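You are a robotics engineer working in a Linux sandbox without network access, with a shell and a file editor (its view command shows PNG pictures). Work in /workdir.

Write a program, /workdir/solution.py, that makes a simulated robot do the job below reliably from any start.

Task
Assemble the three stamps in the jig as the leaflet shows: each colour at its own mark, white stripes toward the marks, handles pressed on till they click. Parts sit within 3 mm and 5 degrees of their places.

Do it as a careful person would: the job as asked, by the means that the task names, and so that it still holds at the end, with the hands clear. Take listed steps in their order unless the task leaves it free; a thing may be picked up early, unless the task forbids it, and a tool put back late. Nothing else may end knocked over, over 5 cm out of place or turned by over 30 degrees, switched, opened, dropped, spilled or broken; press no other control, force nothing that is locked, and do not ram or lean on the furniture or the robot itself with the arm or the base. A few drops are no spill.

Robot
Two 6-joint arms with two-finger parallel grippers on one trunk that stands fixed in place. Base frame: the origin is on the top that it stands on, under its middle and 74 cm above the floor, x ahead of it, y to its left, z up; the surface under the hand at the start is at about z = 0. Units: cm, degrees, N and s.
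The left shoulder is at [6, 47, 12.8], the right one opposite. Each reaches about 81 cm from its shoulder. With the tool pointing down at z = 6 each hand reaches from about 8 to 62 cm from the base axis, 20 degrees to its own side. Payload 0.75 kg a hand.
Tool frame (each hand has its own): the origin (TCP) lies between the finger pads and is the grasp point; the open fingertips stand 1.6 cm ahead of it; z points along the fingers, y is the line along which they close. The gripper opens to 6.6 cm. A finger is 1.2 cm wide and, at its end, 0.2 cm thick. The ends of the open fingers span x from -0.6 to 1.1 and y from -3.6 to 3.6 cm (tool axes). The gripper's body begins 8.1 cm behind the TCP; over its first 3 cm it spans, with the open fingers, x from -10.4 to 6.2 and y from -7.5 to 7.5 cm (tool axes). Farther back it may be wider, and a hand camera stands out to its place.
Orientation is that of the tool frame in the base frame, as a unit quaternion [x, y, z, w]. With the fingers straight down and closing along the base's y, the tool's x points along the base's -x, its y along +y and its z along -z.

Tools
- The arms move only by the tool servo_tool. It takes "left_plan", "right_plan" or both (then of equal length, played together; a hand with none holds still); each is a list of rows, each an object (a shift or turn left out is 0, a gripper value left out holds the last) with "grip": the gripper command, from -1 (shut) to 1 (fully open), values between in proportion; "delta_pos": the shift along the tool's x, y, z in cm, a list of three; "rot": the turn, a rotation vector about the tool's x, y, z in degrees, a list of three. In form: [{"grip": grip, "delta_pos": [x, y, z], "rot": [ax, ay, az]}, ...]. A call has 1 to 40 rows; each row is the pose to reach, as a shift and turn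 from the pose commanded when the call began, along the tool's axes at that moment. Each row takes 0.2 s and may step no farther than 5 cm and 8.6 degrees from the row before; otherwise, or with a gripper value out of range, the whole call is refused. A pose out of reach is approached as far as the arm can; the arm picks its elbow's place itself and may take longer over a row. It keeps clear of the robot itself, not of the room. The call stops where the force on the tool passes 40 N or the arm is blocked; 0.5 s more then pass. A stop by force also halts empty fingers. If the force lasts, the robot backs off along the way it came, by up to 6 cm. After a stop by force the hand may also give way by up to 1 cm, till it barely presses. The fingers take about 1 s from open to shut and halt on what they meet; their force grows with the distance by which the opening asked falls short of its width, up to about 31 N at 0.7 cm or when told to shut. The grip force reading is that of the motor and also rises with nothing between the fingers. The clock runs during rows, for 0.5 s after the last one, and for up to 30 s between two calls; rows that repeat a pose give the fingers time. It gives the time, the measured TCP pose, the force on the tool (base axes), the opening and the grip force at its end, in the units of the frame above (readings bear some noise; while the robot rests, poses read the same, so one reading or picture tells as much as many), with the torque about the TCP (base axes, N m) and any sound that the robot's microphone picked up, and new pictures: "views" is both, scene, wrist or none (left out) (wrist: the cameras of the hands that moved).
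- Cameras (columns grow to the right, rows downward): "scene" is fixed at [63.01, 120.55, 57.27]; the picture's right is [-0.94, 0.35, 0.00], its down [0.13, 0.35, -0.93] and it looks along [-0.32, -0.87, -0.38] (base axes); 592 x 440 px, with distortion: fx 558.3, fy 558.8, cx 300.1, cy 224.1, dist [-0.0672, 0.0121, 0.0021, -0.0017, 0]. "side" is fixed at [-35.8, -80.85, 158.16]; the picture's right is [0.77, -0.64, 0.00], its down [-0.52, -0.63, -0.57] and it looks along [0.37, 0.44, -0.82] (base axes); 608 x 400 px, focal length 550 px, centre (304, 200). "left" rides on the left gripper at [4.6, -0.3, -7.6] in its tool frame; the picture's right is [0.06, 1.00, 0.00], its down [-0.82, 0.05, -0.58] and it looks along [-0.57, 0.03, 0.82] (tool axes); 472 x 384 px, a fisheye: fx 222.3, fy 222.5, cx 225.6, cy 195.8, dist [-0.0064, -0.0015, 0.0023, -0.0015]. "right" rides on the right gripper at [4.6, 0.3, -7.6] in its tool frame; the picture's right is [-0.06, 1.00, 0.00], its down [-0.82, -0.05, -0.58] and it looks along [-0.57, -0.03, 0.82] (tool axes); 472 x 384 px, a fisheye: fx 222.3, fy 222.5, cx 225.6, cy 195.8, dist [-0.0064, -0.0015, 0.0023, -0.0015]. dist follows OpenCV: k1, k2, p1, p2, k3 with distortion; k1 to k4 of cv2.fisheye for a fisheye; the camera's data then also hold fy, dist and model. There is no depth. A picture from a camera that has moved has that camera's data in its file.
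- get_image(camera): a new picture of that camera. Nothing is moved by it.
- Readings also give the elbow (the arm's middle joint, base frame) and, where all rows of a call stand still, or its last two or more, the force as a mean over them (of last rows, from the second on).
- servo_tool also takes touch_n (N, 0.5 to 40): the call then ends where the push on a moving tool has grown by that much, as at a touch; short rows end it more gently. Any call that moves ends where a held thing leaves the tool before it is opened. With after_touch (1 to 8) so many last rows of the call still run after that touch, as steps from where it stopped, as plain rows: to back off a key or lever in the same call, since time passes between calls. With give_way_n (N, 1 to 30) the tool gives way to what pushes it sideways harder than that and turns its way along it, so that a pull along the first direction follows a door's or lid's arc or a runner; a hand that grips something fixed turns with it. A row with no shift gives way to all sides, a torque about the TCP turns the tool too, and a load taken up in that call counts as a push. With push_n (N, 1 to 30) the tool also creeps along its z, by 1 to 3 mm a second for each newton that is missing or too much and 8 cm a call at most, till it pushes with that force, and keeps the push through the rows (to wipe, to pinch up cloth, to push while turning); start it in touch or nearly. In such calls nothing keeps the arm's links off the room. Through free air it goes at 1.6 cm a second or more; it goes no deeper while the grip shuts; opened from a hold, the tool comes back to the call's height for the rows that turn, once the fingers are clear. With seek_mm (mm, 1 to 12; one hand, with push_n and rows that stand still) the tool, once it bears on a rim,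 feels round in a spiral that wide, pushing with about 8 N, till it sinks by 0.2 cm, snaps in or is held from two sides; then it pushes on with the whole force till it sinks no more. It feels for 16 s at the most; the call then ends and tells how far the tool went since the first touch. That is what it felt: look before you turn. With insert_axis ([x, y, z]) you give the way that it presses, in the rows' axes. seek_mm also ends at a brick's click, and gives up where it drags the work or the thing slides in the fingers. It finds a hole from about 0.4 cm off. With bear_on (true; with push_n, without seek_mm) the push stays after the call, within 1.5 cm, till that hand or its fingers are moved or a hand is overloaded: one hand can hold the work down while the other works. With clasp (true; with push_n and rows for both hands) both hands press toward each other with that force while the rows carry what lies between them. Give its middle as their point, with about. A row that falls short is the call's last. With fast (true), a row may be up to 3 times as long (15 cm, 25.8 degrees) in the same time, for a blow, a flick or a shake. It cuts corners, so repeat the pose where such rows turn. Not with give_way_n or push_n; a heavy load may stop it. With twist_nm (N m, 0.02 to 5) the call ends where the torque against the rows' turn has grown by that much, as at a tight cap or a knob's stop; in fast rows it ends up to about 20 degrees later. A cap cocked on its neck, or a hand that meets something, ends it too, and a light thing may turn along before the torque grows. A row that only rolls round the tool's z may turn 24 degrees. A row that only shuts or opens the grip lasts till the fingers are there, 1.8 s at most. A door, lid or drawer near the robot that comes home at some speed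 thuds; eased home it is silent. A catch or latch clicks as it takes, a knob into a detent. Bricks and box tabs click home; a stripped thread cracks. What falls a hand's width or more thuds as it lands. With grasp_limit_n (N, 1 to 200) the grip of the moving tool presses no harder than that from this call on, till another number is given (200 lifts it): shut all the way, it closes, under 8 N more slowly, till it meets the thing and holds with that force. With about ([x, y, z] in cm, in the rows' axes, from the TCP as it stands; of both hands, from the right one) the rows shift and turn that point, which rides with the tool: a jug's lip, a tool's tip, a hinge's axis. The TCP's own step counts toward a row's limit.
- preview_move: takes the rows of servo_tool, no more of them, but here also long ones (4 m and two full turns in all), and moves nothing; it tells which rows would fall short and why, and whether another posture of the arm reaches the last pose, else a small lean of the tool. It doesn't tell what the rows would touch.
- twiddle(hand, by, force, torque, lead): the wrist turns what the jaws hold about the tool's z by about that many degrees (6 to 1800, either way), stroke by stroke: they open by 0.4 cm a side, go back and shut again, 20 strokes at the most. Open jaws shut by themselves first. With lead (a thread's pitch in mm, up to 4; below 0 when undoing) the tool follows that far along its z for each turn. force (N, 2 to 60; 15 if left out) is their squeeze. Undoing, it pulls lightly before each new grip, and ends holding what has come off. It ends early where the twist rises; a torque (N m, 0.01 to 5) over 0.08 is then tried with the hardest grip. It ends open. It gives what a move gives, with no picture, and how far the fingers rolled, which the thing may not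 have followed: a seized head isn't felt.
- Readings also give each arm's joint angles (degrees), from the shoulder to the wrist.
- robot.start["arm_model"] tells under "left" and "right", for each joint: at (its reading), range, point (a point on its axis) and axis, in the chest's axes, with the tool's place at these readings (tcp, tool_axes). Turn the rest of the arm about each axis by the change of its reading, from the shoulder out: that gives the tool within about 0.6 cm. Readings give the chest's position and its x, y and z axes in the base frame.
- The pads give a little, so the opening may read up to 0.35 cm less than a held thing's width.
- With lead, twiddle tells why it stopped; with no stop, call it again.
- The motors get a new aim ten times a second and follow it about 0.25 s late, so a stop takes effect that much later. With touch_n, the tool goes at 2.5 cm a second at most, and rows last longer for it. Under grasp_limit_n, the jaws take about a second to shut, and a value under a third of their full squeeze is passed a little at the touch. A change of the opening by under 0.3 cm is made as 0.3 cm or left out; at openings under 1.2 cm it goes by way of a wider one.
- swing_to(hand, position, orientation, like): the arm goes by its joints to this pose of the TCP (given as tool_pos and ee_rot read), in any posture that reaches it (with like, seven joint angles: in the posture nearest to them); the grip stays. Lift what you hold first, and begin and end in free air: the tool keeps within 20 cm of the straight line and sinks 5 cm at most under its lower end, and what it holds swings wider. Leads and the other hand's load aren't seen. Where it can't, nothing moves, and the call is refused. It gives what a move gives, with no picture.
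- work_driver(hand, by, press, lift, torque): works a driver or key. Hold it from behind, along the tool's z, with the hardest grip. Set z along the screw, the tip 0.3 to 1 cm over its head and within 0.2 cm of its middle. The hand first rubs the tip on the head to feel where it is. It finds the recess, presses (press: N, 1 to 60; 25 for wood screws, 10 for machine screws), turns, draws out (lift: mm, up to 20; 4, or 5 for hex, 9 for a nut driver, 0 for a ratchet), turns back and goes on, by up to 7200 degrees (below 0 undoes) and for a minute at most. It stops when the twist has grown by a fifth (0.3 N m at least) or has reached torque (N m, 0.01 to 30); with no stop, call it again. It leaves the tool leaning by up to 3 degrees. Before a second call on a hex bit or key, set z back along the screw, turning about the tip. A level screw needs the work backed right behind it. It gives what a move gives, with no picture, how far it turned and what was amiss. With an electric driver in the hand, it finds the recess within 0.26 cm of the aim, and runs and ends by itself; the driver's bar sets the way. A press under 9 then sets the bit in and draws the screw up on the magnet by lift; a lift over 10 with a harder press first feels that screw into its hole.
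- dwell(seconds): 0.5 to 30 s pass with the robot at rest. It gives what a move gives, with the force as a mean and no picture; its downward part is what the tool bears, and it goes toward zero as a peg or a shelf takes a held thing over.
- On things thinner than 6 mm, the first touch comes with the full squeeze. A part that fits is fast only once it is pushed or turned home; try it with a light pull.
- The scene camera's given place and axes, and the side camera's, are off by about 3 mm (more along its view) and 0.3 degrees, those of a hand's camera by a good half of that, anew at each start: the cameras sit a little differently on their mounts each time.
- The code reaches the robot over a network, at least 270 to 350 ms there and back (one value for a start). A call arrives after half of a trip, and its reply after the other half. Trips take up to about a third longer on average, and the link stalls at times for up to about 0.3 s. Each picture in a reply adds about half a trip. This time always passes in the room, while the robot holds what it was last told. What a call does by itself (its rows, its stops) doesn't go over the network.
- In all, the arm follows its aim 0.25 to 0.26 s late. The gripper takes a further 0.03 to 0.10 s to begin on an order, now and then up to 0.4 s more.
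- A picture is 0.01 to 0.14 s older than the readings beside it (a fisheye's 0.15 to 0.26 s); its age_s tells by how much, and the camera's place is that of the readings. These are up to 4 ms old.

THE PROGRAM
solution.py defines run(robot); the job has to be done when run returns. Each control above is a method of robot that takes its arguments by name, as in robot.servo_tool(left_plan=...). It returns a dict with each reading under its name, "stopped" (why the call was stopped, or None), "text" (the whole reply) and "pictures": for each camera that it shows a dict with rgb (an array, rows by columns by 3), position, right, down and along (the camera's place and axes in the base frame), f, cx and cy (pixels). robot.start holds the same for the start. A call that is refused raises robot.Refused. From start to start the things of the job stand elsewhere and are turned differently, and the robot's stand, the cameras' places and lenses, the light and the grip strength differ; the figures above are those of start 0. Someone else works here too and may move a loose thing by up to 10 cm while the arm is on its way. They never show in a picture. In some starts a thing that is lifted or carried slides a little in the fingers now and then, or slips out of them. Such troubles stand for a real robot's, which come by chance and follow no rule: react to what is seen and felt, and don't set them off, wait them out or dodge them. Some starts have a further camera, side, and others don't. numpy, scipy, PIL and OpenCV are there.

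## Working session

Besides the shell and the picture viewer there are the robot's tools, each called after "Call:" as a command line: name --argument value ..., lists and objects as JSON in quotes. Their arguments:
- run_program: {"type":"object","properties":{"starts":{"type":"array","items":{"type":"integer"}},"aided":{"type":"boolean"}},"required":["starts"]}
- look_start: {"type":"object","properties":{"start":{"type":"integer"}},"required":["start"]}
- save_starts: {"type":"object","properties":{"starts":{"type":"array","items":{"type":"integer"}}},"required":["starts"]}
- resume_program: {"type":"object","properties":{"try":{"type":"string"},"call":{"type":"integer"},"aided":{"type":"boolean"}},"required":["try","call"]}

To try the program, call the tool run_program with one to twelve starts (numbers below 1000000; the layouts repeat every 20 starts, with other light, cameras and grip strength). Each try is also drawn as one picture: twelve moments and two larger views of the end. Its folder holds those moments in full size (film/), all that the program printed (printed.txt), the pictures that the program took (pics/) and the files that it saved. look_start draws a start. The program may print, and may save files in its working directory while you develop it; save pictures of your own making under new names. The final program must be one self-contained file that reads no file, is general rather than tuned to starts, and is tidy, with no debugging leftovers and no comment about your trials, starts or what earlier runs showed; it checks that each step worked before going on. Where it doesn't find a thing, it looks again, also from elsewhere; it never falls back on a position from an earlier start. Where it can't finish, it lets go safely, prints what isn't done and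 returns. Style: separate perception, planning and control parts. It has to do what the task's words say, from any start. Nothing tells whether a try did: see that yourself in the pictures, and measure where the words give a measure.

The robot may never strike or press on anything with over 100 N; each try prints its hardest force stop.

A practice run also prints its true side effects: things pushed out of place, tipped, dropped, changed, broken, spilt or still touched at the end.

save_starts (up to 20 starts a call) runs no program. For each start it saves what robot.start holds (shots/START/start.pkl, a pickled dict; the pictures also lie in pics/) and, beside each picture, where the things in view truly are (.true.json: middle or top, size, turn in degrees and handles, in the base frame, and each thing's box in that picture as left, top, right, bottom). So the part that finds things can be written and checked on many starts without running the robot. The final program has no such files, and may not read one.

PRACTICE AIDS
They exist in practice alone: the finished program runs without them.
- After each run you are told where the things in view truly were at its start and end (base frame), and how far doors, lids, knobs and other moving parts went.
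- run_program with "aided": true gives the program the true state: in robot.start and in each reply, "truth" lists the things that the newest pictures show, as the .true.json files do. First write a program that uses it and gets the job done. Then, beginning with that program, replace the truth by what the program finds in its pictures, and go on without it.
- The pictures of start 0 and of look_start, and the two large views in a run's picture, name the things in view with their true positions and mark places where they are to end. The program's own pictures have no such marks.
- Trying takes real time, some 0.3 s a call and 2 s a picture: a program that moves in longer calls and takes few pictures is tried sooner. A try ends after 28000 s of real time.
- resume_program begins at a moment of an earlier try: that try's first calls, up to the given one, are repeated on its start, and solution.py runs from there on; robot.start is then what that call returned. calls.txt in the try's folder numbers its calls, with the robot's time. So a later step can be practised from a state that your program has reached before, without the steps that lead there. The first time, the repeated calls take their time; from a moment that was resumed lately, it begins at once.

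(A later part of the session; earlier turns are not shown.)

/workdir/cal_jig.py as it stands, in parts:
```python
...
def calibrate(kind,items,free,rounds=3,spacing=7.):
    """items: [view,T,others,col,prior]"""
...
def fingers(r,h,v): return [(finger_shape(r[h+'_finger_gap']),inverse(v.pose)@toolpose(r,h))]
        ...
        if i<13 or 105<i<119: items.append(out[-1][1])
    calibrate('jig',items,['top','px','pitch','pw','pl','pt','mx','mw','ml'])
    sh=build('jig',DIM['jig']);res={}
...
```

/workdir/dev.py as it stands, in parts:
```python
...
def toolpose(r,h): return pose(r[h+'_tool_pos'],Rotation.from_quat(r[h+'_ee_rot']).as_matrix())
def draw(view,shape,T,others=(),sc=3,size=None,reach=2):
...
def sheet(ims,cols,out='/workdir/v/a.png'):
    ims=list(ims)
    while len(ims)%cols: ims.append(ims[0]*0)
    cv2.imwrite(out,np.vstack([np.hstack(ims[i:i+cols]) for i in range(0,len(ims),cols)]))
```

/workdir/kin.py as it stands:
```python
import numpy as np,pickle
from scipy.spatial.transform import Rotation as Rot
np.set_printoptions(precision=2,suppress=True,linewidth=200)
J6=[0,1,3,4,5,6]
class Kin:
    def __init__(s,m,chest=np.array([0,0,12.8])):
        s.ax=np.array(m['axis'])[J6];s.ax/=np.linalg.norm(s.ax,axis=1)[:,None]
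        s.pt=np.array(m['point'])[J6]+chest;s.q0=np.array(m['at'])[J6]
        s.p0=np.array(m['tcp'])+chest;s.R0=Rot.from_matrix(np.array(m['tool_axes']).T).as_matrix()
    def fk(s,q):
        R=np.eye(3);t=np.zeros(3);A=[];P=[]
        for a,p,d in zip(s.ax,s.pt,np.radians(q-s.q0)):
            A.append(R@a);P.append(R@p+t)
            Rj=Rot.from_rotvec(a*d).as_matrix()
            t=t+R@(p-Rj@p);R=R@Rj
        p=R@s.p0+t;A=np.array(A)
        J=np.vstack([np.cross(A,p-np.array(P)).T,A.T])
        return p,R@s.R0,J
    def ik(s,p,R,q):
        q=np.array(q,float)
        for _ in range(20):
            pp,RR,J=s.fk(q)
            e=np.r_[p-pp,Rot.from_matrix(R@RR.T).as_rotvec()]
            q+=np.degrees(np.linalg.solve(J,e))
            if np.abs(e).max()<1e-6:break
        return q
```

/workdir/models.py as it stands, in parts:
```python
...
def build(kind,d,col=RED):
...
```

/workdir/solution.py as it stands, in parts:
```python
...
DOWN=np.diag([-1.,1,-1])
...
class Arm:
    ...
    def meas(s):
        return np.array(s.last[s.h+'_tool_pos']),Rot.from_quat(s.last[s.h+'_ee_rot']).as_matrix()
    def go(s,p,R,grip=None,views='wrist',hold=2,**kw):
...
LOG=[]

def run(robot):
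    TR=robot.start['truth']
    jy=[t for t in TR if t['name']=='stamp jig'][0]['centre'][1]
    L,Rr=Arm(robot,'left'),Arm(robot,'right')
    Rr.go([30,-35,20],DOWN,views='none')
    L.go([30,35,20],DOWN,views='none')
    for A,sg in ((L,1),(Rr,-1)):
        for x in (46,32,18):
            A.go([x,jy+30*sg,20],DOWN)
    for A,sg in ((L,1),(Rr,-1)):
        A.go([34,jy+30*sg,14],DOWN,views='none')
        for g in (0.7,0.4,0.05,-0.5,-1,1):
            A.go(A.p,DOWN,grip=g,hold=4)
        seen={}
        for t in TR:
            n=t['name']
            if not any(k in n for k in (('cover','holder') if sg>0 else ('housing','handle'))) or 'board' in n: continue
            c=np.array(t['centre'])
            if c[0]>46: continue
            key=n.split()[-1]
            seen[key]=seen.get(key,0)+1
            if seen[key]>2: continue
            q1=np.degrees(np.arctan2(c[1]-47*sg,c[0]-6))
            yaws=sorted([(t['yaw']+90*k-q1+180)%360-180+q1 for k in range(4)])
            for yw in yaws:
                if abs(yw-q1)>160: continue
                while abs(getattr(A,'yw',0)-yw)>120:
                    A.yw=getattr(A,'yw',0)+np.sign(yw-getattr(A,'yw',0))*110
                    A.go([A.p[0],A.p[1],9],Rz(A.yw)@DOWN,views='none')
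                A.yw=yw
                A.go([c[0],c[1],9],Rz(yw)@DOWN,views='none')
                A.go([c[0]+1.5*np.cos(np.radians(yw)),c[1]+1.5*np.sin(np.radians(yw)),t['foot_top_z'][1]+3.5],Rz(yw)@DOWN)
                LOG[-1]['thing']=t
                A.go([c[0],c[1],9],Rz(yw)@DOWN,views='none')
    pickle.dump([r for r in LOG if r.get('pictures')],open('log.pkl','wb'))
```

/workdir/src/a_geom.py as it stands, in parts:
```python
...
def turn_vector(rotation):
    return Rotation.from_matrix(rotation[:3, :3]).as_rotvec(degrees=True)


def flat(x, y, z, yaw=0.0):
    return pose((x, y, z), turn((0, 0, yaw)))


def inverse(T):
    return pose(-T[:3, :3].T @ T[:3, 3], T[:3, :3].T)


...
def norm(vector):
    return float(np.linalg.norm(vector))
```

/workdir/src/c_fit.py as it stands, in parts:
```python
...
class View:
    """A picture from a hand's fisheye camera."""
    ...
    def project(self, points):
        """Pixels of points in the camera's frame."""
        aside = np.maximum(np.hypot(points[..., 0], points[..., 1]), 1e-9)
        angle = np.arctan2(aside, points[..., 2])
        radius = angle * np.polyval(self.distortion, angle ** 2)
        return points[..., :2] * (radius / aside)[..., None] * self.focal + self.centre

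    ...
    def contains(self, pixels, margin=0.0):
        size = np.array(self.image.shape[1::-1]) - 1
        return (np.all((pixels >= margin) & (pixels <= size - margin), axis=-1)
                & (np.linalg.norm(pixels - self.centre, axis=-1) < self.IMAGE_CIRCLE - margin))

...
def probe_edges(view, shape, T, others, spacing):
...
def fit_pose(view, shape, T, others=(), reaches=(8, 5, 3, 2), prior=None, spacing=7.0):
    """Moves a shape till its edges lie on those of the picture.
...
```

View /workdir/v/a.png

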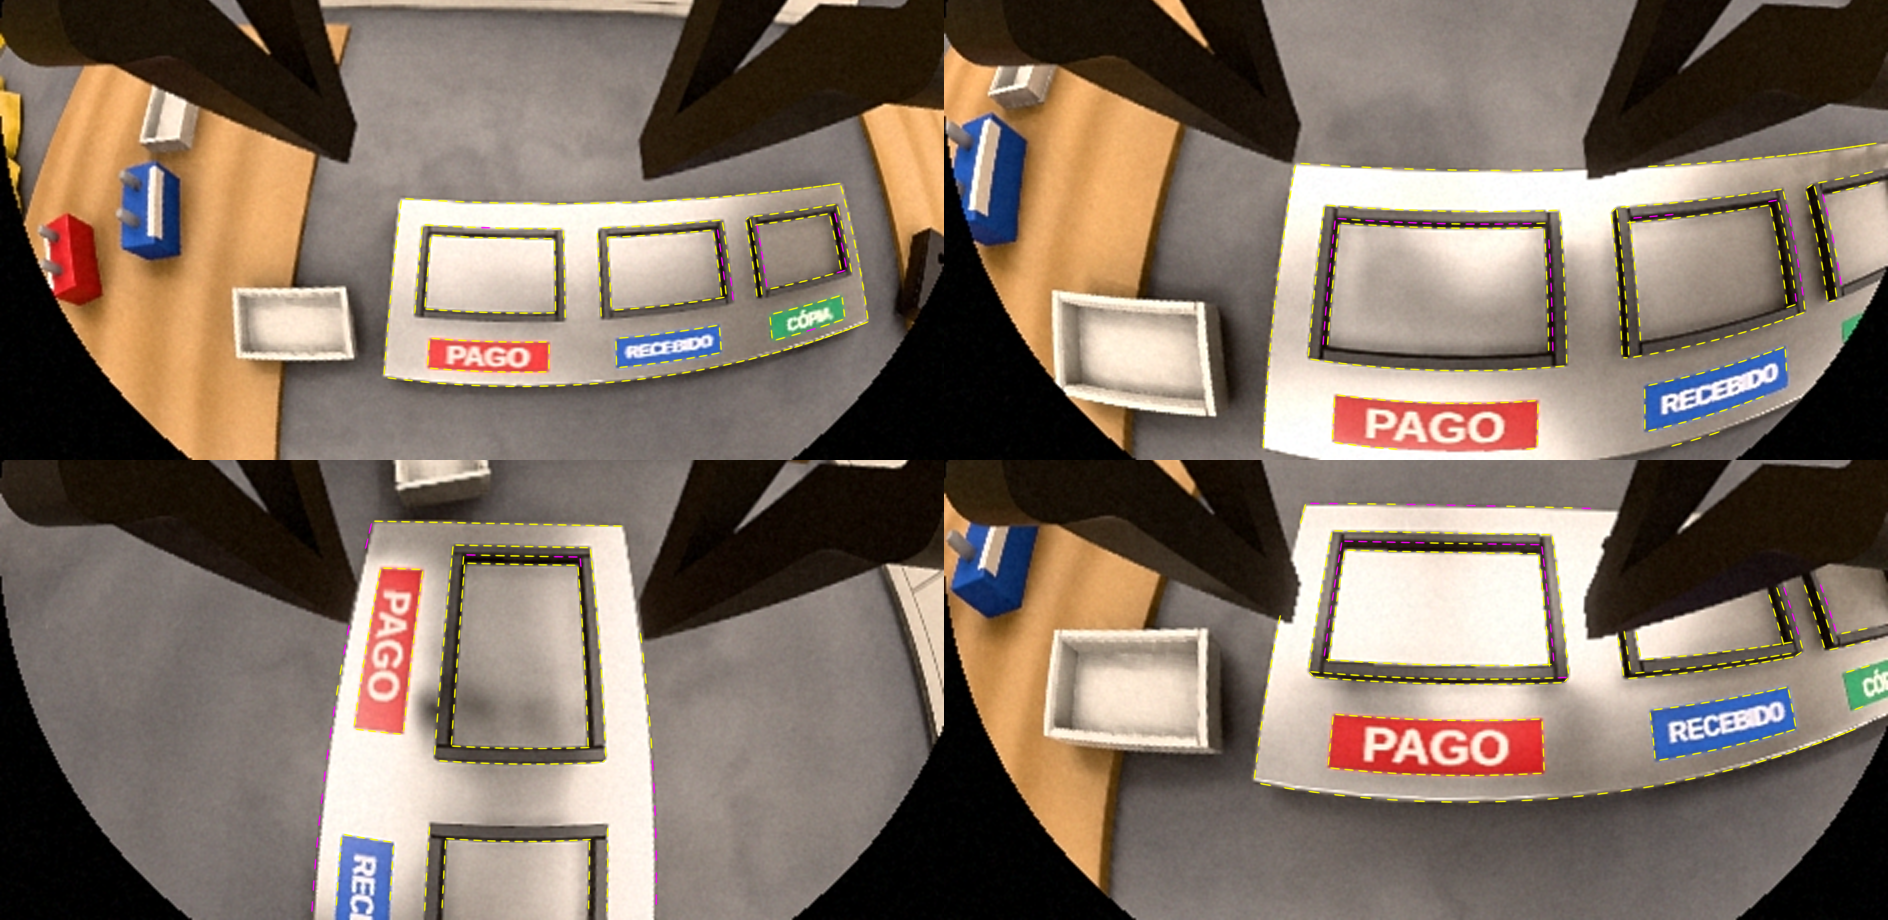

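```bash
cd /workdir; sed -i "s/jig=dict(.*/jig=dict(W=8.72,L=25.4,top=1.4,rim=1.9,px=0.8,pitch=8.2,pw=4.3,pl=6.5,pt=0.35,mx=-3.0,mw=1.4,ml=5.2),/" models.py; sed -i "s/\['top','px','pitch',/['W','L','top','px',/" cal_jig.py; python3 cal_jig.py; cat > an2.py <<'E'
exec(open('/workdir/dev.py').read())
from kin import Kin,J6
for s in (5,0):
    L=pickle.load(open(f'runs/004_start{s}/log.pkl','rb'));TT=pickle.load(open(f'true{s}.pkl','rb'))
    S=pickle.load(open(f'shots/{s}/start.pkl','rb'))
    for i,(C,sup) in TT.items():
        r=L[i];h=r['hand'];v=View(r['pictures'][h]);Tm=toolpose(r,h)
        Tt=C@inverse(v.pose)@Tm
        k=Kin(S['arm_model'][h]);qm=np.array(r[h+'_joint angles'])[J6]
        q1=k.ik(Tm[:3,3],Tm[:3,:3],qm);q2=k.ik(Tt[:3,3],Tt[:3,:3],qm)
        if (s==5 and (i<62 and i%4==1 or i<12 or 100<i<140 and i%2)) or (s==0 and (i<12 or 100<i<135)):print(s,i,h[0],'%.2f'%sup,Tm[:3,3],'dp',Tt[:3,3]-Tm[:3,3],'dr',turn_vector(Tt@inverse(Tm)),'dq',q2-q1)
E
python3 an2.py
```

```text
jig 0 mad 0.23 {'W': 8.627, 'L': 25.399, 'top': 1.423, 'px': 0.818, 'pw': 4.299, 'pl': 6.495, 'pt': 0.361, 'mx': -2.977, 'mw': 1.396, 'ml': 5.207}
jig 1 mad 0.22 {'W': 8.623, 'L': 25.399, 'top': 1.428, 'px': 0.819, 'pw': 4.3, 'pl': 6.496, 'pt': 0.363, 'mx': -2.976, 'mw': 1.396, 'ml': 5.207}
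jig 2 mad 0.22 {'W': 8.622, 'L': 25.399, 'top': 1.43, 'px': 0.82, 'pw': 4.3, 'pl': 6.497, 'pt': 0.365, 'mx': -2.976, 'mw': 1.395, 'ml': 5.207}
  sd {'W': 0.007, 'L': 0.009, 'top': 0.005, 'px': 0.003, 'pw': 0.003, 'pl': 0.003, 'pt': 0.002, 'mx': 0.004, 'mw': 0.002, 'ml': 0.004}
jig 0 mad 0.39 {'W': 8.664, 'L': 25.445, 'top': 1.479, 'px': 0.809, 'pw': 4.268, 'pl': 6.469, 'pt': 0.341, 'mx': -2.982, 'mw': 1.37, 'ml': 5.176}
jig 1 mad 0.38 {'W': 8.662, 'L': 25.447, 'top': 1.5, 'px': 0.809, 'pw': 4.268, 'pl': 6.47, 'pt': 0.344, 'mx': -2.98, 'mw': 1.369, 'ml': 5.175}
jig 2 mad 0.39 {'W': 8.661, 'L': 25.445, 'top': 1.505, 'px': 0.81, 'pw': 4.268, 'pl': 6.471, 'pt': 0.345, 'mx': -2.98, 'mw': 1.368, 'ml': 5.174}
  sd {'W': 0.008, 'L': 0.011, 'top': 0.006, 'px': 0.004, 'pw': 0.004, 'pl': 0.004, 'pt': 0.002, 'mx': 0.004, 'mw': 0.003, 'ml': 0.005}
5 1 l 0.93 [34.04  5.14 20.12] dp [ 0.07  0.23 -0.17] dr [ 0.43 -0.52 -1.75] dq [ 0.05 -0.49  1.16 -0.68 -0.62 -1.8 ]
5 2 l 0.92 [36.07  4.99 14.46] dp [ 0.14  0.23 -0.19] dr [ 0.42 -0.43 -1.75] dq [-0.05 -0.19  0.69 -0.59 -0.42 -1.79]
5 3 l 0.91 [36.04  5.02  9.54] dp [ 0.21  0.22 -0.23] dr [ 0.41 -0.26 -1.75] dq [-0.16  0.09  0.28 -0.45 -0.2  -1.83]
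5 4 l 0.91 [37.8   5.12  6.17] dp [ 0.27  0.23 -0.23] dr [ 0.36  0.27 -1.75] dq [-0.37  0.43 -0.32 -0.03  0.34 -2.12]
5 5 l 0.94 [36.2   5.04  6.98] dp [ 0.11  0.39 -0.24] dr [ 0.55  0.08 -1.73] dq [-0.23 -0.08  0.61 -0.32 -0.04 -1.9 ]
5 6 l 0.96 [34.09  5.09  6.06] dp [-0.17  0.42 -0.24] dr [ 0.6   0.57 -1.65] dq [-0.14 -0.18  0.81  0.09  0.19 -1.81]
5 7 l 0.95 [34.01  5.15  6.12] dp [ 0.27  0.   -0.25] dr [ 0.14 -0.   -1.71] dq [-0.21  0.54 -0.45 -0.12  0.03 -1.89]
5 8 l 0.91 [33.96  5.1   6.16] dp [ 0.05 -0.22 -0.28] dr [ 0.09  0.16 -1.64] dq [ 0.07  0.72 -0.72  0.06  0.16 -1.59]
5 9 l 0.91 [35.97  4.94  8.12] dp [ 0.25  0.23 -0.3 ] dr [-0.14  0.39 -1.81] dq [-0.38  0.52 -0.32  0.    0.37 -2.19]
5 10 l 0.86 [33.94  4.96  7.  ] dp [ 0.34  0.25 -0.17] dr [ 0.86  0.03 -1.57] dq [-0.4   0.27 -0.11 -0.18  0.16 -2.02]
5 11 l 0.92 [33.97  5.07  5.1 ] dp [ 0.29  0.23 -0.23] dr [ 0.43  0.18 -1.73] dq [-0.39  0.4  -0.24 -0.09  0.29 -2.08]
5 13 l 0.93 [34.21  5.01  5.62] dp [ 0.28  0.23 -0.24] dr [ 0.43  0.17 -1.74] dq [-0.37  0.4  -0.22 -0.1   0.26 -2.08]
5 17 l 0.92 [34.81  5.    5.72] dp [ 0.27  0.23 -0.22] dr [ 0.44  0.09 -1.74] dq [-0.33  0.35 -0.18 -0.18  0.23 -2.01]
5 21 l 0.92 [35.16  5.02  5.67] dp [ 0.29  0.24 -0.24] dr [ 0.39  0.04 -1.74] dq [-0.34  0.33 -0.09 -0.2   0.1  -2.02]
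5 25 l 0.91 [34.45  5.14  4.98] dp [ 0.27  0.23 -0.23] dr [ 0.41  0.14 -1.71] dq [-0.35  0.36 -0.19 -0.15  0.24 -2.01]
5 29 l 0.92 [33.8   5.16  4.55] dp [ 0.28  0.22 -0.25] dr [ 0.43  0.26 -1.74] dq [-0.38  0.46 -0.32 -0.07  0.35 -2.1 ]
5 33 l 0.91 [33.2   5.11  4.51] dp [ 0.3   0.25 -0.24] dr [ 0.49  0.26 -1.71] dq [-0.41  0.46 -0.32 -0.1   0.4  -2.09]
5 37 l 0.89 [32.92  5.1   4.54] dp [ 0.28  0.24 -0.26] dr [ 0.43  0.11 -1.73] dq [-0.34  0.37 -0.12 -0.2   0.17 -2.01]
5 41 l 0.93 [33.56  5.01  5.12] dp [ 0.26  0.23 -0.26] dr [ 0.43  0.18 -1.75] dq [-0.35  0.39 -0.16 -0.11  0.22 -2.06]
5 45 l 0.93 [33.88  5.15  5.25] dp [ 0.3   0.18 -0.19] dr [ 0.41  0.15 -1.74] dq [-0.35  0.45 -0.41 -0.14  0.38 -2.04]
5 49 l 0.92 [33.83  5.83  4.56] dp [ 0.26  0.2  -0.22] dr [ 0.43  0.16 -1.76] dq [-0.31  0.42 -0.28 -0.17  0.3  -2.02]
5 53 l 0.93 [33.88  6.09  4.61] dp [ 0.27  0.23 -0.24] dr [ 0.42  0.2  -1.75] dq [-0.36  0.4  -0.23 -0.13  0.28 -2.07]
5 57 l 0.93 [34.09  5.49  5.47] dp [ 0.32  0.31 -0.29] dr [ 0.44  0.19 -1.72] dq [-0.46  0.35 -0.04 -0.11  0.15 -2.15]
5 61 l 0.93 [34.16  4.91  5.63] dp [ 0.26  0.23 -0.24] dr [ 0.42  0.1  -1.75] dq [-0.33  0.33 -0.11 -0.16  0.18 -2.03]
5 101 l 0.92 [34.04  4.88  4.76] dp [ 0.27  0.24 -0.25] dr [ 0.45  0.13 -1.74] dq [-0.35  0.37 -0.16 -0.14  0.23 -2.05]
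5 103 l 0.92 [33.94  4.98  4.73] dp [ 0.28  0.23 -0.24] dr [ 0.42  0.1  -1.73] dq [-0.35  0.37 -0.17 -0.17  0.2  -2.02]
5 105 l 0.92 [33.92  5.06  4.83] dp [ 0.27  0.23 -0.22] dr [ 0.44  0.15 -1.74] dq [-0.34  0.38 -0.23 -0.15  0.29 -2.04]
5 107 l 0.92 [33.88  5.1   4.92] dp [ 0.28  0.22 -0.26] dr [ 0.44  0.2  -1.74] dq [-0.37  0.45 -0.28 -0.11  0.3  -2.07]
0 1 l 0.86 [33.88 10.17 19.8 ] dp [0.29 0.73 0.44] dr [ 0.85  1.74 -0.37] dq [-1.19  0.52 -1.6   0.82  2.83 -1.5 ]
0 2 l 0.79 [36.01  9.93 14.35] dp [0.19 0.73 0.34] dr [ 0.59  1.33 -0.18] dq [-1.   -0.06 -0.56  0.64  1.92 -1.24]
0 3 l 0.81 [36.07  9.87  9.44] dp [0.23 0.74 0.36] dr [ 0.71  1.58 -0.  ] dq [-1.1   0.05 -0.78  0.77  2.29 -1.28]
0 4 l 0.84 [37.79 10.19  6.03] dp [0.32 0.69 0.35] dr [0.8  2.32 0.06] dq [-1.31  0.63 -1.75  1.22  3.27 -1.59]
0 5 l 0.92 [36.19 10.07  7.03] dp [0.41 0.68 0.33] dr [1.39 2.7  0.1 ] dq [-1.37  1.21 -2.61  1.15  4.21 -1.59]
0 6 l 0.84 [34.08 10.13  6.14] dp [0.37 0.81 0.4 ] dr [1.28 3.18 0.14] dq [-1.69  0.91 -2.22  1.71  4.3  -2.11]
0 7 l 0.73 [34.08 10.16  6.25] dp [0.37 0.76 0.25] dr [0.   2.77 0.07] dq [-1.86  0.27 -0.9   2.22  2.38 -2.54]
0 8 l 0.87 [34.08 10.14  6.3 ] dp [0.22 0.7  0.38] dr [0.57 2.02 0.19] dq [-1.28  0.07 -0.83  1.27  2.46 -1.52]
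0 9 l 0.81 [35.93 10.1   8.  ] dp [0.31 0.62 0.54] dr [ 0.33  1.88 -0.23] dq [-1.14  0.49 -1.55  0.81  2.86 -1.06]
0 10 l 0.75 [34.09 10.09  7.28] dp [0.39 0.86 0.09] dr [1.04 1.99 0.51] dq [-1.51  0.14 -0.72  1.69  2.12 -2.2 ]
0 11 l 0.84 [34.   10.04  4.99] dp [0.35 0.71 0.34] dr [0.83 2.18 0.13] dq [-1.4   0.36 -1.3   1.28  2.93 -1.76]
0 101 l 0.82 [34.16  9.89  4.56] dp [0.36 0.71 0.3 ] dr [0.83 2.34 0.13] dq [-1.45  0.46 -1.38  1.41  3.03 -1.86]
0 103 l 0.86 [34.02 10.1   4.56] dp [0.34 0.7  0.35] dr [0.89 2.18 0.13] dq [-1.36  0.39 -1.34  1.22  3.01 -1.68]
0 105 l 0.83 [33.94 10.18  4.6 ] dp [0.34 0.69 0.35] dr [0.86 2.27 0.11] dq [-1.39  0.44 -1.41  1.3   3.06 -1.77]
0 107 l 0.88 [33.95 10.22  4.78] dp [0.34 0.72 0.33] dr [0.87 2.1  0.1 ] dq [-1.36  0.36 -1.24  1.15  2.86 -1.69]
0 108 l 0.85 [34.09 10.29  4.81] dp [0.35 0.72 0.33] dr [0.84 2.23 0.14] dq [-1.41  0.39 -1.31  1.29  2.93 -1.8 ]
0 110 l 0.81 [32.63  9.87  4.26] dp [0.36 0.69 0.3 ] dr [0.83 2.   0.06] dq [-1.37  0.3  -1.09  1.2   2.67 -1.8 ]
0 112 l 0.84 [34.63  9.89  5.5 ] dp [0.34 0.75 0.34] dr [0.92 1.87 0.09] dq [-1.28  0.25 -1.12  0.98  2.77 -1.53]
0 114 l 0.87 [33.67 10.11  5.88] dp [0.34 0.71 0.32] dr [0.79 2.22 0.12] dq [-1.41  0.33 -1.2   1.39  2.74 -1.92]
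0 116 l 0.82 [34.86 10.73  4.92] dp [0.29 0.68 0.35] dr [0.71 1.98 0.08] dq [-1.27  0.28 -1.15  1.1   2.73 -1.54]
0 118 l 0.77 [33.67  9.47  6.11] dp [0.41 0.75 0.31] dr [0.69 2.46 0.01] dq [-1.61  0.47 -1.36  1.58  2.98 -2.1 ]
0 120 l 0.79 [34.6   9.8   6.17] dp [0.35 0.74 0.29] dr [ 0.74  2.27 -0.11] dq [-1.47  0.4  -1.26  1.42  2.89 -2.04]
0 122 l 0.77 [33.12 10.52  5.72] dp [0.35 0.76 0.28] dr [0.63 2.13 0.1 ] dq [-1.5   0.18 -0.86  1.39  2.4  -1.98]
0 124 l 0.84 [34.17  9.95  4.9 ] dp [0.36 0.71 0.35] dr [0.83 2.11 0.06] dq [-1.38  0.38 -1.32  1.16  2.99 -1.65]
0 126 l 0.84 [32.73 10.3   4.46] dp [0.36 0.71 0.31] dr [0.8  2.02 0.14] dq [-1.39  0.27 -1.07  1.2   2.65 -1.76]
0 128 l 0.80 [34.46 10.62  4.76] dp [0.36 0.69 0.32] dr [0.79 2.41 0.11] dq [-1.48  0.53 -1.52  1.44  3.17 -1.86]
0 130 l 0.81 [34.16 10.89  5.57] dp [0.39 0.71 0.34] dr [0.7  2.41 0.03] dq [-1.52  0.53 -1.48  1.38  3.05 -1.94]
0 132 l 0.80 [33.92  9.92  4.54] dp [0.33 0.71 0.31] dr [0.84 2.39 0.03] dq [-1.46  0.42 -1.34  1.51  3.02 -2.05]
0 134 l 0.83 [34.24 10.02  4.22] dp [0.34 0.7  0.32] dr [0.79 2.24 0.04] dq [-1.41  0.42 -1.33  1.29  3.04 -1.75]
```

```bash
cd /workdir; cat > cal_parts.py <<'E'
exec(open('/workdir/cal_jig.py').read().split("if __name__")[0])
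def kind_of(n):
    k={'cover':'cover','holder':'die','housing':'housing','handle':'handle'}.get(n.split()[-1])
    return k,COLOURS.get(n.split()[0],RED)
items={k:[] for k in DIM}
for run in ('005_start4','005_start3','003_start4'):
    L=pickle.load(open(f'runs/{run}/log.pkl','rb'))
    for r in L:
        h=r['hand']
        if r[h+'_tool_pos'][2]>11 or not r.get('pictures'): continue
        v=View(r['pictures'][h]);oth=fingers(r,h,v)
        for t in r['truth']:
            k,col=kind_of(t['name'])
            if not k or t['tilt']>0: continue
            W=flat(*t['centre'][:2],t['foot_top_z'][0],t['yaw']+90);T0=inverse(v.pose)@W
            if norm(T0[:3,3])>22: continue
            sh=build(k,DIM[k],col);n=len(probe_edges(v,sh,T0,oth,7).points);n0=len(probe_edges(v,sh,T0,[],7).points)
            if n<n0*.9 or not v.contains(v.project(T0[:3,3]),40): continue
            f=max((fit_pose(v,sh,T0@flat(dx,dy,0),oth,reaches=(10,7,5,3,2),prior=(T0,(1,1,.5,3,3,5))) for dx,dy in((0,0),(.5,.5),(-.5,.5),(.5,-.5),(-.5,-.5))),key=lambda f:f.amount)
            if f.support>.3: items[k].append([v,f.pose,oth,col,(T0,(2,2,1,3,3,5))])
pickle.dump(items,open('items.pkl','wb'))
E
python3 cal_parts.py; cat > cal_parts2.py <<'E'
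exec(open('/workdir/cal_jig.py').read().split("if __name__")[0])
items=pickle.load(open('items.pkl','rb'));ims=[]
for k,free in dict(cover=['W','H','t'],die=['W','H','top','py','pd','pd2','sx','sw','sl','s0','s1'],housing=['W','H','py','hd'],handle=['W','H','r','lx','lw','ll','sx','sw','sl','s0','s1']).items():
    print(k,len(items[k]))
    calibrate(k,items[k],free,4,5.)
    it=sorted(items[k],key=lambda i:norm(i[1][:3,3]))
    for j in (0,3,len(it)*2//3,len(it)-3):
        v,T,oth,col=it[j][:4];ims.append(draw(v,build(k,DIM[k],col),T,oth,3,(140,130)))
sheet(ims,4)
E
python3 cal_parts2.py
```

```text
cover 29
cover 0 mad 0.32 {'W': 3.412, 'H': 1.336, 't': 0.272}
cover 1 mad 0.31 {'W': 3.412, 'H': 1.318, 't': 0.286}
cover 2 mad 0.32 {'W': 3.415, 'H': 1.309, 't': 0.297}
cover 3 mad 0.32 {'W': 3.416, 'H': 1.305, 't': 0.306}
  sd {'W': 0.004, 'H': 0.015, 't': 0.003}
die 30
die 0 mad 0.24 {'W': 2.667, 'H': 2.527, 'top': 4.08, 'py': 1.124, 'pd': 0.698, 'pd2': 0.523, 'sx': -1.154, 'sw': 0.512, 'sl': 4.101, 's0': 1.887, 's1': 2.599}
die 1 mad 0.23 {'W': 2.662, 'H': 2.542, 'top': 4.103, 'py': 1.123, 'pd': 0.7, 'pd2': 0.533, 'sx': -1.157, 'sw': 0.51, 'sl': 4.09, 's0': 1.886, 's1': 2.616}
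die 2 mad 0.23 {'W': 2.661, 'H': 2.545, 'top': 4.11, 'py': 1.122, 'pd': 0.699, 'pd2': 0.536, 'sx': -1.157, 'sw': 0.511, 'sl': 4.09, 's0': 1.89, 's1': 2.619}
die 3 mad 0.23 {'W': 2.661, 'H': 2.547, 'top': 4.113, 'py': 1.122, 'pd': 0.699, 'pd2': 0.538, 'sx': -1.157, 'sw': 0.511, 'sl': 4.09, 's0': 1.892, 's1': 2.622}
  sd {'W': 0.005, 'H': 0.014, 'top': 0.02, 'py': 0.003, 'pd': 0.004, 'pd2': 0.009, 'sx': 0.003, 'sw': 0.004, 'sl': 0.011, 's0': 0.017, 's1': 0.016}
housing 23
housing 0 mad 0.17 {'W': 3.391, 'H': 1.815, 'py': 1.105, 'hd': 0.827}
housing 1 mad 0.18 {'W': 3.39, 'H': 1.816, 'py': 1.104, 'hd': 0.829}
housing 2 mad 0.17 {'W': 3.388, 'H': 1.818, 'py': 1.104, 'hd': 0.829}
housing 3 mad 0.17 {'W': 3.39, 'H': 1.816, 'py': 1.104, 'hd': 0.829}
  sd {'W': 0.004, 'H': 0.014, 'py': 0.002, 'hd': 0.003}
handle 17
handle 0 mad 0.20 {'W': 3.19, 'H': 2.187, 'r': 0.683, 'lx': 0.252, 'lw': 1.851, 'll': 4.27, 'sx': -1.373, 'sw': 0.569, 'sl': 4.074, 's0': 1.834, 's1': 2.196}
handle 1 mad 0.21 {'W': 3.19, 'H': 2.189, 'r': 0.683, 'lx': 0.251, 'lw': 1.852, 'll': 4.269, 'sx': -1.373, 'sw': 0.571, 'sl': 4.076, 's0': 1.838, 's1': 2.19}
handle 2 mad 0.21 {'W': 3.188, 'H': 2.189, 'r': 0.683, 'lx': 0.251, 'lw': 1.851, 'll': 4.269, 'sx': -1.372, 'sw': 0.571, 'sl': 4.075, 's0': 1.834, 's1': 2.191}
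handle 3 mad 0.22 {'W': 3.19, 'H': 2.188, 'r': 0.683, 'lx': 0.251, 'lw': 1.852, 'll': 4.269, 'sx': -1.373, 'sw': 0.571, 'sl': 4.076, 's0': 1.836, 's1': 2.189}
  sd {'W': 0.009, 'H': 0.027, 'r': 0.011, 'lx': 0.004, 'lw': 0.004, 'll': 0.007, 'sx': 0.005, 'sw': 0.004, 'sl': 0.01, 's0': 0.1, 's1': 0.028}
```

View /workdir/v/a.png

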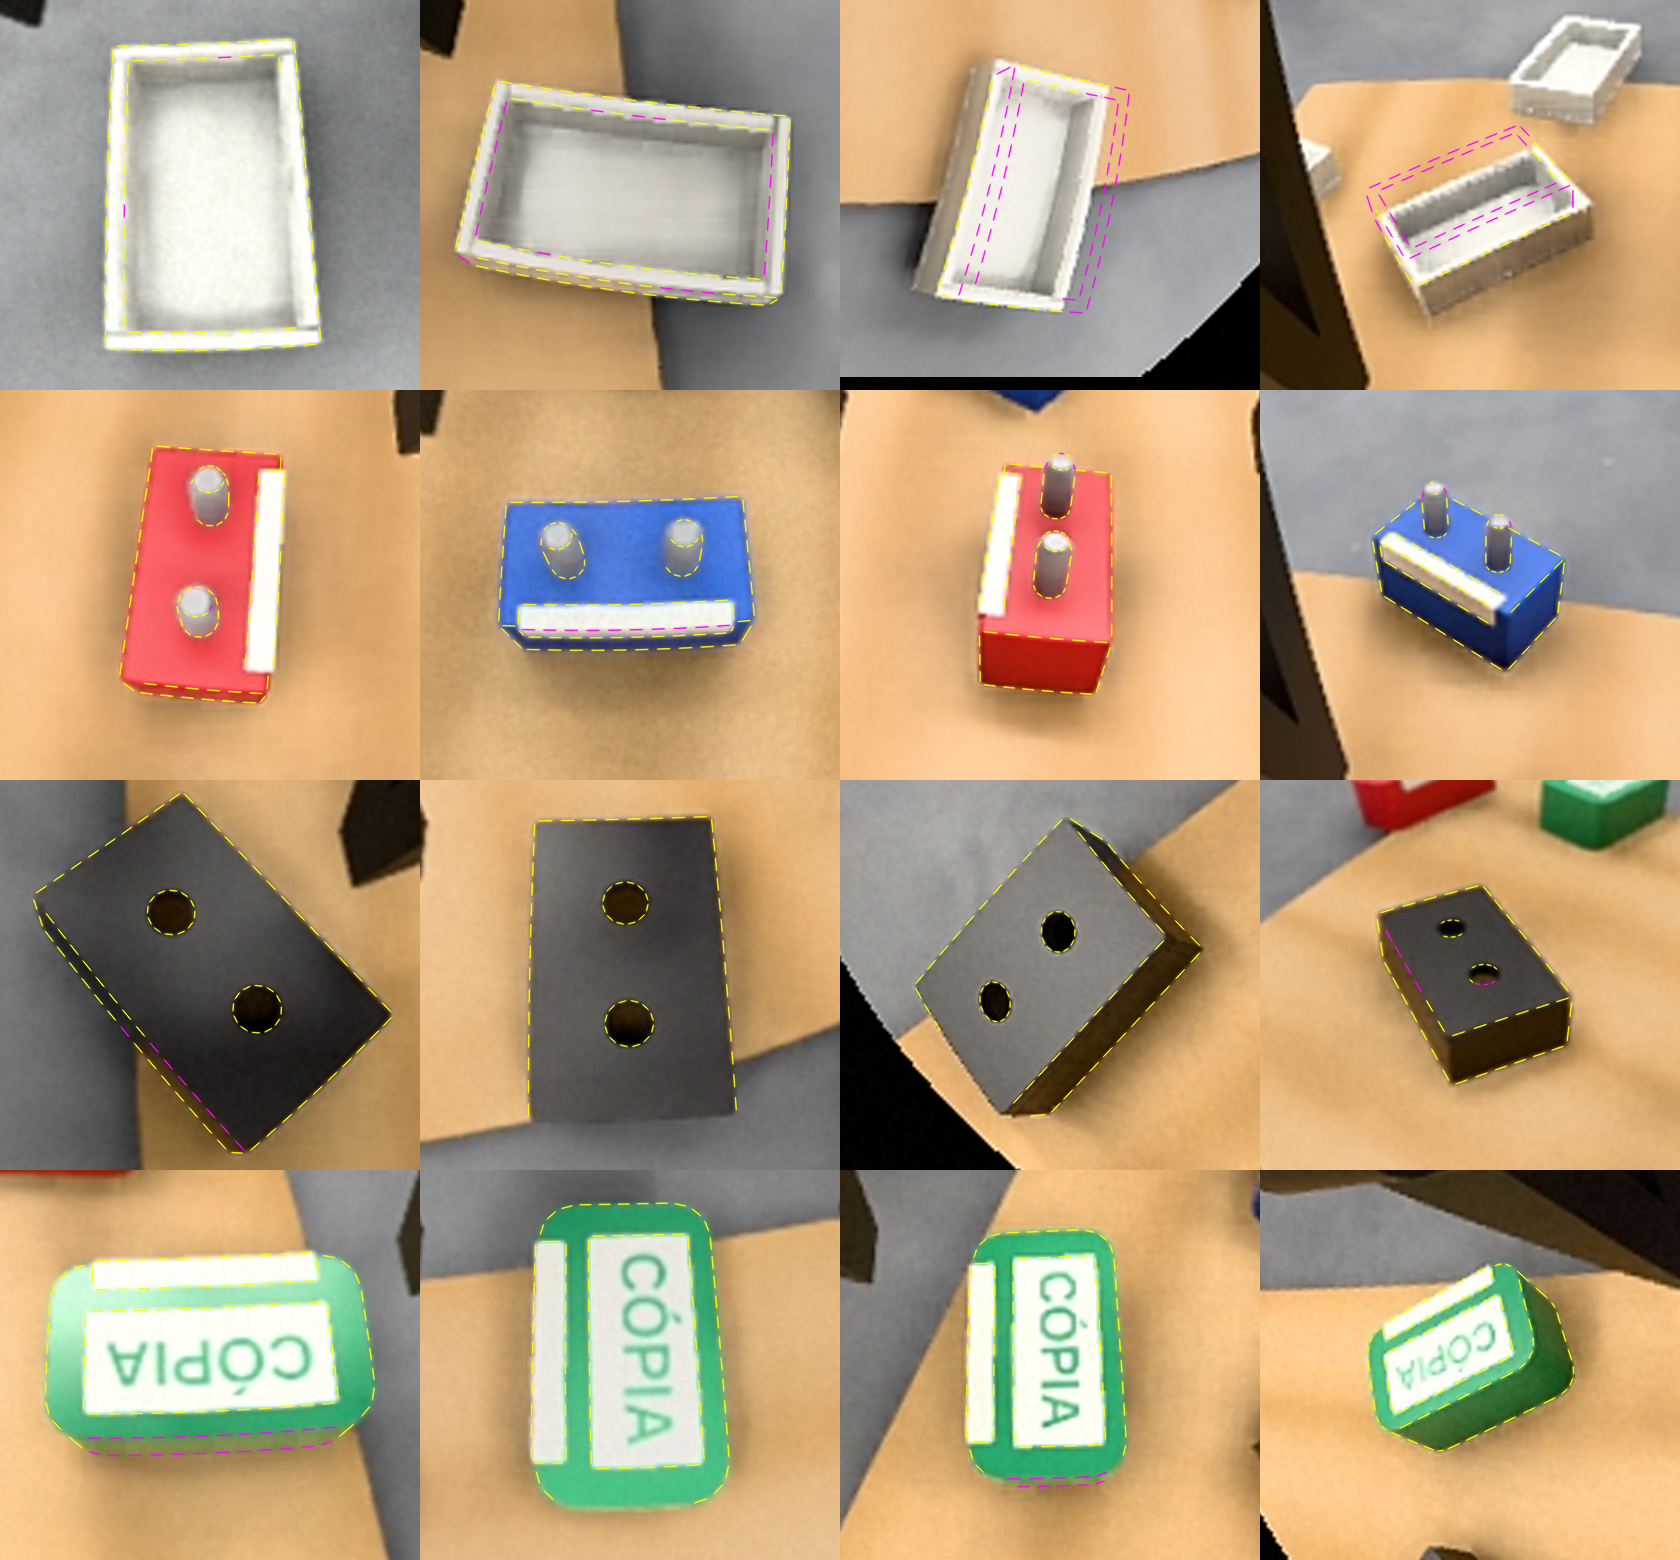

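```bash
cd /workdir; python3 - <<'E'
s=open('solution.py').read()
s=s[:s.index('def run(robot)')]
s+=open('kin.py').read()
s+='''
def run(robot):
    L,Rr=Arm(robot,'left'),Arm(robot,'right')
    Rr.go([30,-35,20],DOWN,views='none')
    k=Kin(robot.start['arm_model']['left'])
    L.go([30,4,12],DOWN,views='none');L.go([34,4,7],DOWN,views='none')
    q=k.ik(L.p,L.R,np.array(L.last['left_joint angles'])[J6])
    for j,(st,n) in enumerate(((.04,12),(.12,12),(.08,12),(.08,10),(.08,10),(.1,6))):
        seq=list(range(1,n+1))+list(range(n-1,-2*n-1 if j==1 else -n-1,-1))
        seq+=list(range(seq[-1]+1,1,2))+[0]
        for m in seq:
            qq=q.copy();qq[j]+=m*st;p,R,_=k.fk(qq)
            L.go(p,R,views='none',hold=0);LOG[-1]['tag']=(j,m*st)
    def show(tag):
        r=L.last;mp,mR=L.meas()
        print(tag,'pos',mp,'err',mp-L.p,Rot.from_matrix(mR@L.R.T).as_rotvec(degrees=True),r['stopped'],r['left_ft_force'],r['t'],[l for l in r['text'].split('\\n') if not l.startswith(('left_','right_','chest','t:','left joints'))])
    def swing(p):
        L.last=robot.swing_to(hand='left',position=p,orientation=[0,1,0,0],like=L.last['left_joint angles']);L.p=np.array(p,float);L.R=DOWN;show('swing')
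    L.go([22,4,7],DOWN,grip=-1,views='none');show('a')
    L.go([22,4,4],DOWN,views='none');show('a')
    for z in (3,2.5,2,1.75,1.5,1.25,1,.5,0,-.5,-1,0,1,2,4,7,4):
        L.go([22,4,z],DOWN,views='none');show('z%.2f'%z)
    L.go([22,4,0],DOWN,views='none',touch_n=3);show('touch')
    L.p=L.meas()[0]
    L.go(L.p+[0,0,5],DOWN,views='none');show('up');L.go(L.p+[0,0,-3],DOWN,views='none');show('down')
    swing([22,4,6]);swing([22,4,4]);L.go([22,4,2],DOWN,views='none');show('a')
    L.go(L.p,DOWN,views='none',push_n=25,hold=14);show('push')
    L.go(L.p,DOWN,views='none');show('rest')
    L.go(L.p+[0,0,5],DOWN,views='none');show('up');L.go(L.p+[0,0,-2],DOWN,views='none');show('down')
    swing([22,4,8])
    pickle.dump(LOG,open('log.pkl','wb'))
'''
open('solution.py','w').write(s)
E
```

```text
(no output)
```

Call:
run_program --starts '[5]'

```text
start 5: the program ran to its end; ended at 319 s after 274 calls; force stops 1, the hardest at 48 N; side effects: none; picture: runs/006_start5/film.png
truly, at the start (base frame, cm): dust cover middle [6.1, 22.9, 0.8], turned 53.0 degrees; red die holder middle [30.8, 30.5, 2.7], turned -147.0 degrees; stamp housing middle [22.2, -31.3, 1.5], turned 38.0 degrees; dust cover middle [31.4, 14.3, 1.2], turned 102.0 degrees; blue die holder middle [35.4, 24.3, 2.7], turned 20.0 degrees; stamp housing middle [31.3, -46.5, 1.4], turned -129.0 degrees; dust cover middle [42.5, 25.9, 1.4], turned -169.0 degrees; green die holder middle [19.1, 34.2, 2.5], turned 102.0 degrees; stamp housing middle [30.7, -22.5, 1.5], turned 147.0 degrees; red stamp handle middle [51.0, -35.7, 1.6], turned 47.0 degrees; blue stamp handle middle [22.8, -42.9, 1.7], turned 101.0 degrees; green stamp handle middle [40.7, -40.7, 1.7], turned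 -23.0 degrees; stamp jig middle [34.0, -3.0, 1.0], turned -90.0 degrees; cover board middle [35.0, 27.5, 0.3], turned -90.0 degrees; handle board middle [35.0, -33.5, 0.3], turned -90.0 degrees; stamp leaflet middle [61.4, -3.4, 13.3], turned -90.0 degrees
truly, at the end (base frame, cm): dust cover middle [6.1, 22.9, 0.8], turned 53.0 degrees; red die holder middle [30.8, 30.5, 2.7], turned -147.0 degrees; stamp housing middle [22.2, -31.3, 1.5], turned 38.0 degrees; dust cover middle [31.4, 14.3, 1.2], turned 102.0 degrees; blue die holder middle [35.4, 24.3, 2.7], turned 20.0 degrees; stamp housing middle [31.3, -46.5, 1.4], turned -129.0 degrees; dust cover middle [42.5, 25.9, 1.4], turned -169.0 degrees; green die holder middle [19.1, 34.2, 2.5], turned 102.0 degrees; stamp housing middle [30.7, -22.5, 1.5], turned 147.0 degrees; red stamp handle middle [51.0, -35.7, 1.6], turned 47.0 degrees; blue stamp handle middle [22.8, -42.9, 1.7], turned 101.0 degrees; green stamp handle middle [40.7, -40.7, 1.7], turned -23.0 degrees; stamp jig middle [34.0, -3.0, 1.0], turned -90.0 degrees; handle board middle [35.0, -33.5, 0.3], turned -90.0 degrees; cover board middle [35.0, 27.5, 0.3], turned -90.0 degrees; stamp leaflet middle [61.4, -3.4, 13.3], turned -90.0 degrees
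imit at 48 N (the readings are from after the stop); the commanded pose is now the measured one']
z0.00 pos [22.11  4.13  1.84] err [0.11 0.13 1.84] [ 0.23 -0.11 -0.11] None [-0.8, 1.4, -5.2] 291.3 ['stops so far: 1, the hardest at 48 N']
z1.00 pos [22.06  4.19  2.68] err [0.06 0.19 1.68] [ 0.46  0.   -0.11] None [-0.4, -0.6, -6.5] 292.8 ['stops so far: 1, the hardest at 48 N']
z2.00 pos [22.06  4.21  3.66] err [0.06 0.21 1.66] [ 0.46  0.   -0.11] None [0.4, -1.0, -7.2] 294.4 ['stops so far: 1, the hardest at 48 N']
z4.00 pos [22.08  4.22  5.66] err [0.08 0.22 1.66] [ 0.46  0.   -0.11] None [1.1, -3.0, -7.4] 295.9 ['stops so far: 1, the hardest at 48 N']
z7.00 pos [22.05  4.32  8.65] err [0.05 0.32 1.65] [ 0.46 -0.11  0.  ] None [0.5, -1.1, -6.9] 297.4 ['stops so far: 1, the hardest at 48 N']
z4.00 pos [22.23  3.85  7.31] err [ 0.23 -0.15  3.31] [-1.26 -0.69 -0.11] None [0.3, -1.8, 4.4] 298.9 ['stops so far: 1, the hardest at 48 N']
touch pos [22.22  3.83  3.21] err [ 0.22 -0.17  3.21] [-1.26 -0.69 -0.11] None [0.3, -1.3, 4.4] 301.7 ['stops so far: 1, the hardest at 48 N']
up pos [22.07  4.29  6.61] err [-0.15  0.46 -1.6 ] [ 0.46  0.   -0.11] None [0.7, -2.1, -7.5] 303.4 ['stops so far: 1, the hardest at 48 N']
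down pos [22.28  3.67  5.33] err [ 0.06 -0.16  0.12] [-1.26 -0.69 -0.11] None [0.5, -2.1, 5.2] 304.9 ['stops so far: 1, the hardest at 48 N']
swing pos [22.04  4.36  5.29] err [ 0.04  0.36 -0.71] [ 0.69  0.   -0.11] None [-2.6, 7.1, -1.4] 306.0 ['stops so far: 1, the hardest at 48 N']
swing pos [22.06  4.14  3.83] err [ 0.06  0.14 -0.17] [0.46 0.11 0.  ] None [0.0, -1.2, 5.0] 307.2 ['stops so far: 1, the hardest at 48 N']
a pos [22.08  4.1   1.69] err [ 0.08  0.1  -0.31] [ 0.46  0.11 -0.11] None [1.1, -1.1, 6.5] 308.6 ['stops so far: 1, the hardest at 48 N']
push pos [22.07  4.07  1.68] err [ 0.07  0.07 -0.32] [-0.11 -0.11 -0.11] None [-3.4, 7.4, 28.9] 312.5 ['stops so far: 1, the hardest at 48 N']
rest pos [22.07  4.07  1.68] err [ 0.07  0.07 -0.32] [-0.11 -0.11 -0.11] None [-3.4, 8.6, 29.0] 314.0 ['stops so far: 1, the hardest at 48 N']
up pos [21.88  4.63  3.63] err [-0.12  0.63 -3.37] [2.18 0.8  0.  ] None [0.8, -0.2, -8.0] 315.7 ['stops so far: 1, the hardest at 48 N']
down pos [22.08  3.99  3.32] err [ 0.08 -0.01 -1.68] [0.34 0.11 0.  ] None [1.2, -1.5, 5.3] 317.2 ['stops so far: 1, the hardest at 48 N']
swing pos [21.93  4.53  6.1 ] err [-0.07  0.53 -1.9 ] [2.18 0.8  0.  ] None [1.4, -1.6, -7.0] 318.4 ['stops so far: 1, the hardest at 48 N']
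```

```bash
cd /workdir; cat > an3.py <<'E'
from kin import *
import glob
run=sorted(glob.glob('runs/*_start5'))[-1]
S=pickle.load(open(f'shots/5/start.pkl','rb'));L=pickle.load(open(run+'/log.pkl','rb'))
k=Kin(S['arm_model']['left']);cur=None
for i,r in enumerate(L):
    if 'tag' not in r: continue
    j,d=r['tag'];p=np.array(r['left_tool_pos']);qm=np.array(r['left_joint angles'])[J6]
    if j!=cur: cur=j;p0=np.array(L[i-1]['left_tool_pos']);q0=np.array(L[i-1]['left_joint angles'])[J6];J=k.fk(qm)[2][:3,j]*np.pi/180;print('\njoint',j,'cm/deg',J)
    print('%.2f:%.2f'%(d,(p-p0)@J/(J@J) if j<5 else qm[5]-q0[5]),end=' ')
print()
E
python3 an3.py
```

```text
joint 0 cm/deg [-0.75 -0.49 -0.  ]
0.04:0.01 0.08:0.15 0.12:0.16 0.16:0.28 0.20:0.37 0.24:0.40 0.28:0.39 0.32:0.41 0.36:0.44 0.40:0.56 0.44:0.56 0.48:0.65 0.44:0.66 0.40:0.66 0.36:0.67 0.32:0.67 0.28:0.67 0.24:0.66 0.20:0.65 0.16:0.65 0.12:0.64 0.08:0.52 0.04:0.52 0.00:0.45 -0.04:0.44 -0.08:0.44 -0.12:0.37 -0.16:0.36 -0.20:0.36 -0.24:0.35 -0.28:0.20 -0.32:0.17 -0.36:0.14 -0.40:0.13 -0.44:0.12 -0.48:0.12 -0.44:0.11 -0.36:0.11 -0.28:0.10 -0.20:0.10 -0.12:0.13 -0.04:0.13 0.00:0.14 
joint 1 cm/deg [-0.06  0.09 -0.9 ]
0.12:0.01 0.24:0.03 0.36:0.03 0.48:0.03 0.60:0.10 0.72:0.19 0.84:0.32 0.96:0.55 1.08:0.56 1.20:0.60 1.32:1.03 1.44:1.04 1.32:1.05 1.20:1.06 1.08:1.06 0.96:1.06 0.84:1.05 0.72:0.96 0.60:0.95 0.48:0.94 0.36:0.94 0.24:0.92 0.12:0.90 0.00:0.87 -0.12:0.84 -0.24:0.80 -0.36:0.76 -0.48:0.71 -0.60:0.69 -0.72:0.65 -0.84:0.38 -0.96:0.35 -1.08:0.33 -1.20:0.04 -1.32:-0.18 -1.44:-0.19 -1.56:-0.25 -1.68:-0.45 -1.80:-0.66 -1.92:-0.69 -2.04:-0.74 -2.16:-0.85 -2.28:-0.89 -2.40:-1.14 -2.52:-1.37 -2.64:-1.41 -2.76:-1.42 -2.88:-1.70 -2.76:-1.74 -2.52:-1.73 -2.28:-1.75 -2.04:-1.77 -1.80:-1.79 -1.56:-1.79 -1.32:-1.79 -1.08:-1.78 -0.84:-1.43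 -0.60:-1.04 -0.36:-0.87 -0.12:-0.72 0.00:-0.69 
joint 2 cm/deg [-0.25  0.39 -0.51]
0.08:0.03 0.16:0.05 0.24:0.64 0.32:0.62 0.40:0.63 0.48:0.64 0.56:0.87 0.64:0.94 0.72:1.01 0.80:1.05 0.88:1.07 0.96:1.28 0.88:1.33 0.80:1.34 0.72:1.32 0.64:1.24 0.56:1.21 0.48:1.20 0.40:1.20 0.32:1.06 0.24:1.04 0.16:0.84 0.08:0.83 0.00:0.83 -0.08:0.82 -0.16:0.81 -0.24:0.54 -0.32:0.53 -0.40:0.51 -0.48:0.19 -0.56:0.19 -0.64:0.20 -0.72:0.18 -0.80:-0.00 -0.88:-0.03 -0.96:-0.05 -0.88:-0.07 -0.72:-0.09 -0.56:-0.03 -0.40:0.00 -0.24:0.31 -0.08:0.39 0.00:0.40 
joint 3 cm/deg [-0.28 -0.19 -0.  ]
0.08:0.01 0.16:-0.01 0.24:0.04 0.32:0.05 0.40:0.07 0.48:0.08 0.56:0.56 0.64:0.57 0.72:0.55 0.80:0.84 0.72:0.86 0.64:0.79 0.56:0.77 0.48:0.74 0.40:0.72 0.32:0.55 0.24:0.51 0.16:0.51 0.08:0.13 0.00:0.14 -0.08:0.12 -0.16:-0.29 -0.24:-0.27 -0.32:-0.28 -0.40:-0.28 -0.48:-0.28 -0.56:-0.28 -0.64:-0.28 -0.72:-0.28 -0.80:-0.66 -0.72:-0.67 -0.56:-0.67 -0.40:-0.63 -0.24:-0.22 -0.08:-0.19 0.00:-0.19 
joint 4 cm/deg [-0.19  0.29  0.  ]
0.08:0.02 0.16:0.32 0.24:0.29 0.32:0.29 0.40:0.31 0.48:0.44 0.56:0.44 0.64:0.44 0.72:0.49 0.80:0.55 0.72:0.56 0.64:0.59 0.56:0.70 0.48:0.74 0.40:0.72 0.32:0.65 0.24:0.24 0.16:0.24 0.08:0.24 0.00:0.24 -0.08:0.20 -0.16:-0.02 -0.24:-0.05 -0.32:-0.59 -0.40:-0.59 -0.48:-0.55 -0.56:-0.55 -0.64:-0.55 -0.72:-0.57 -0.80:-0.59 -0.72:-0.61 -0.56:-0.61 -0.40:-0.40 -0.24:-0.26 -0.08:-0.07 0.00:-0.09 
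joint 5 cm/deg [0. 0. 0.]
0.10:0.00 0.20:0.00 0.30:0.00 0.40:0.00 0.50:0.00 0.60:0.40 0.50:0.40 0.40:0.40 0.30:0.40 0.20:-0.10 0.10:-0.10 0.00:-0.10 -0.10:-0.10 -0.20:-0.10 -0.30:-0.30 -0.40:-0.30 -0.50:-0.30 -0.60:-0.30 -0.50:-0.30 -0.30:-0.30 -0.10:-0.40 0.00:-0.20 
```

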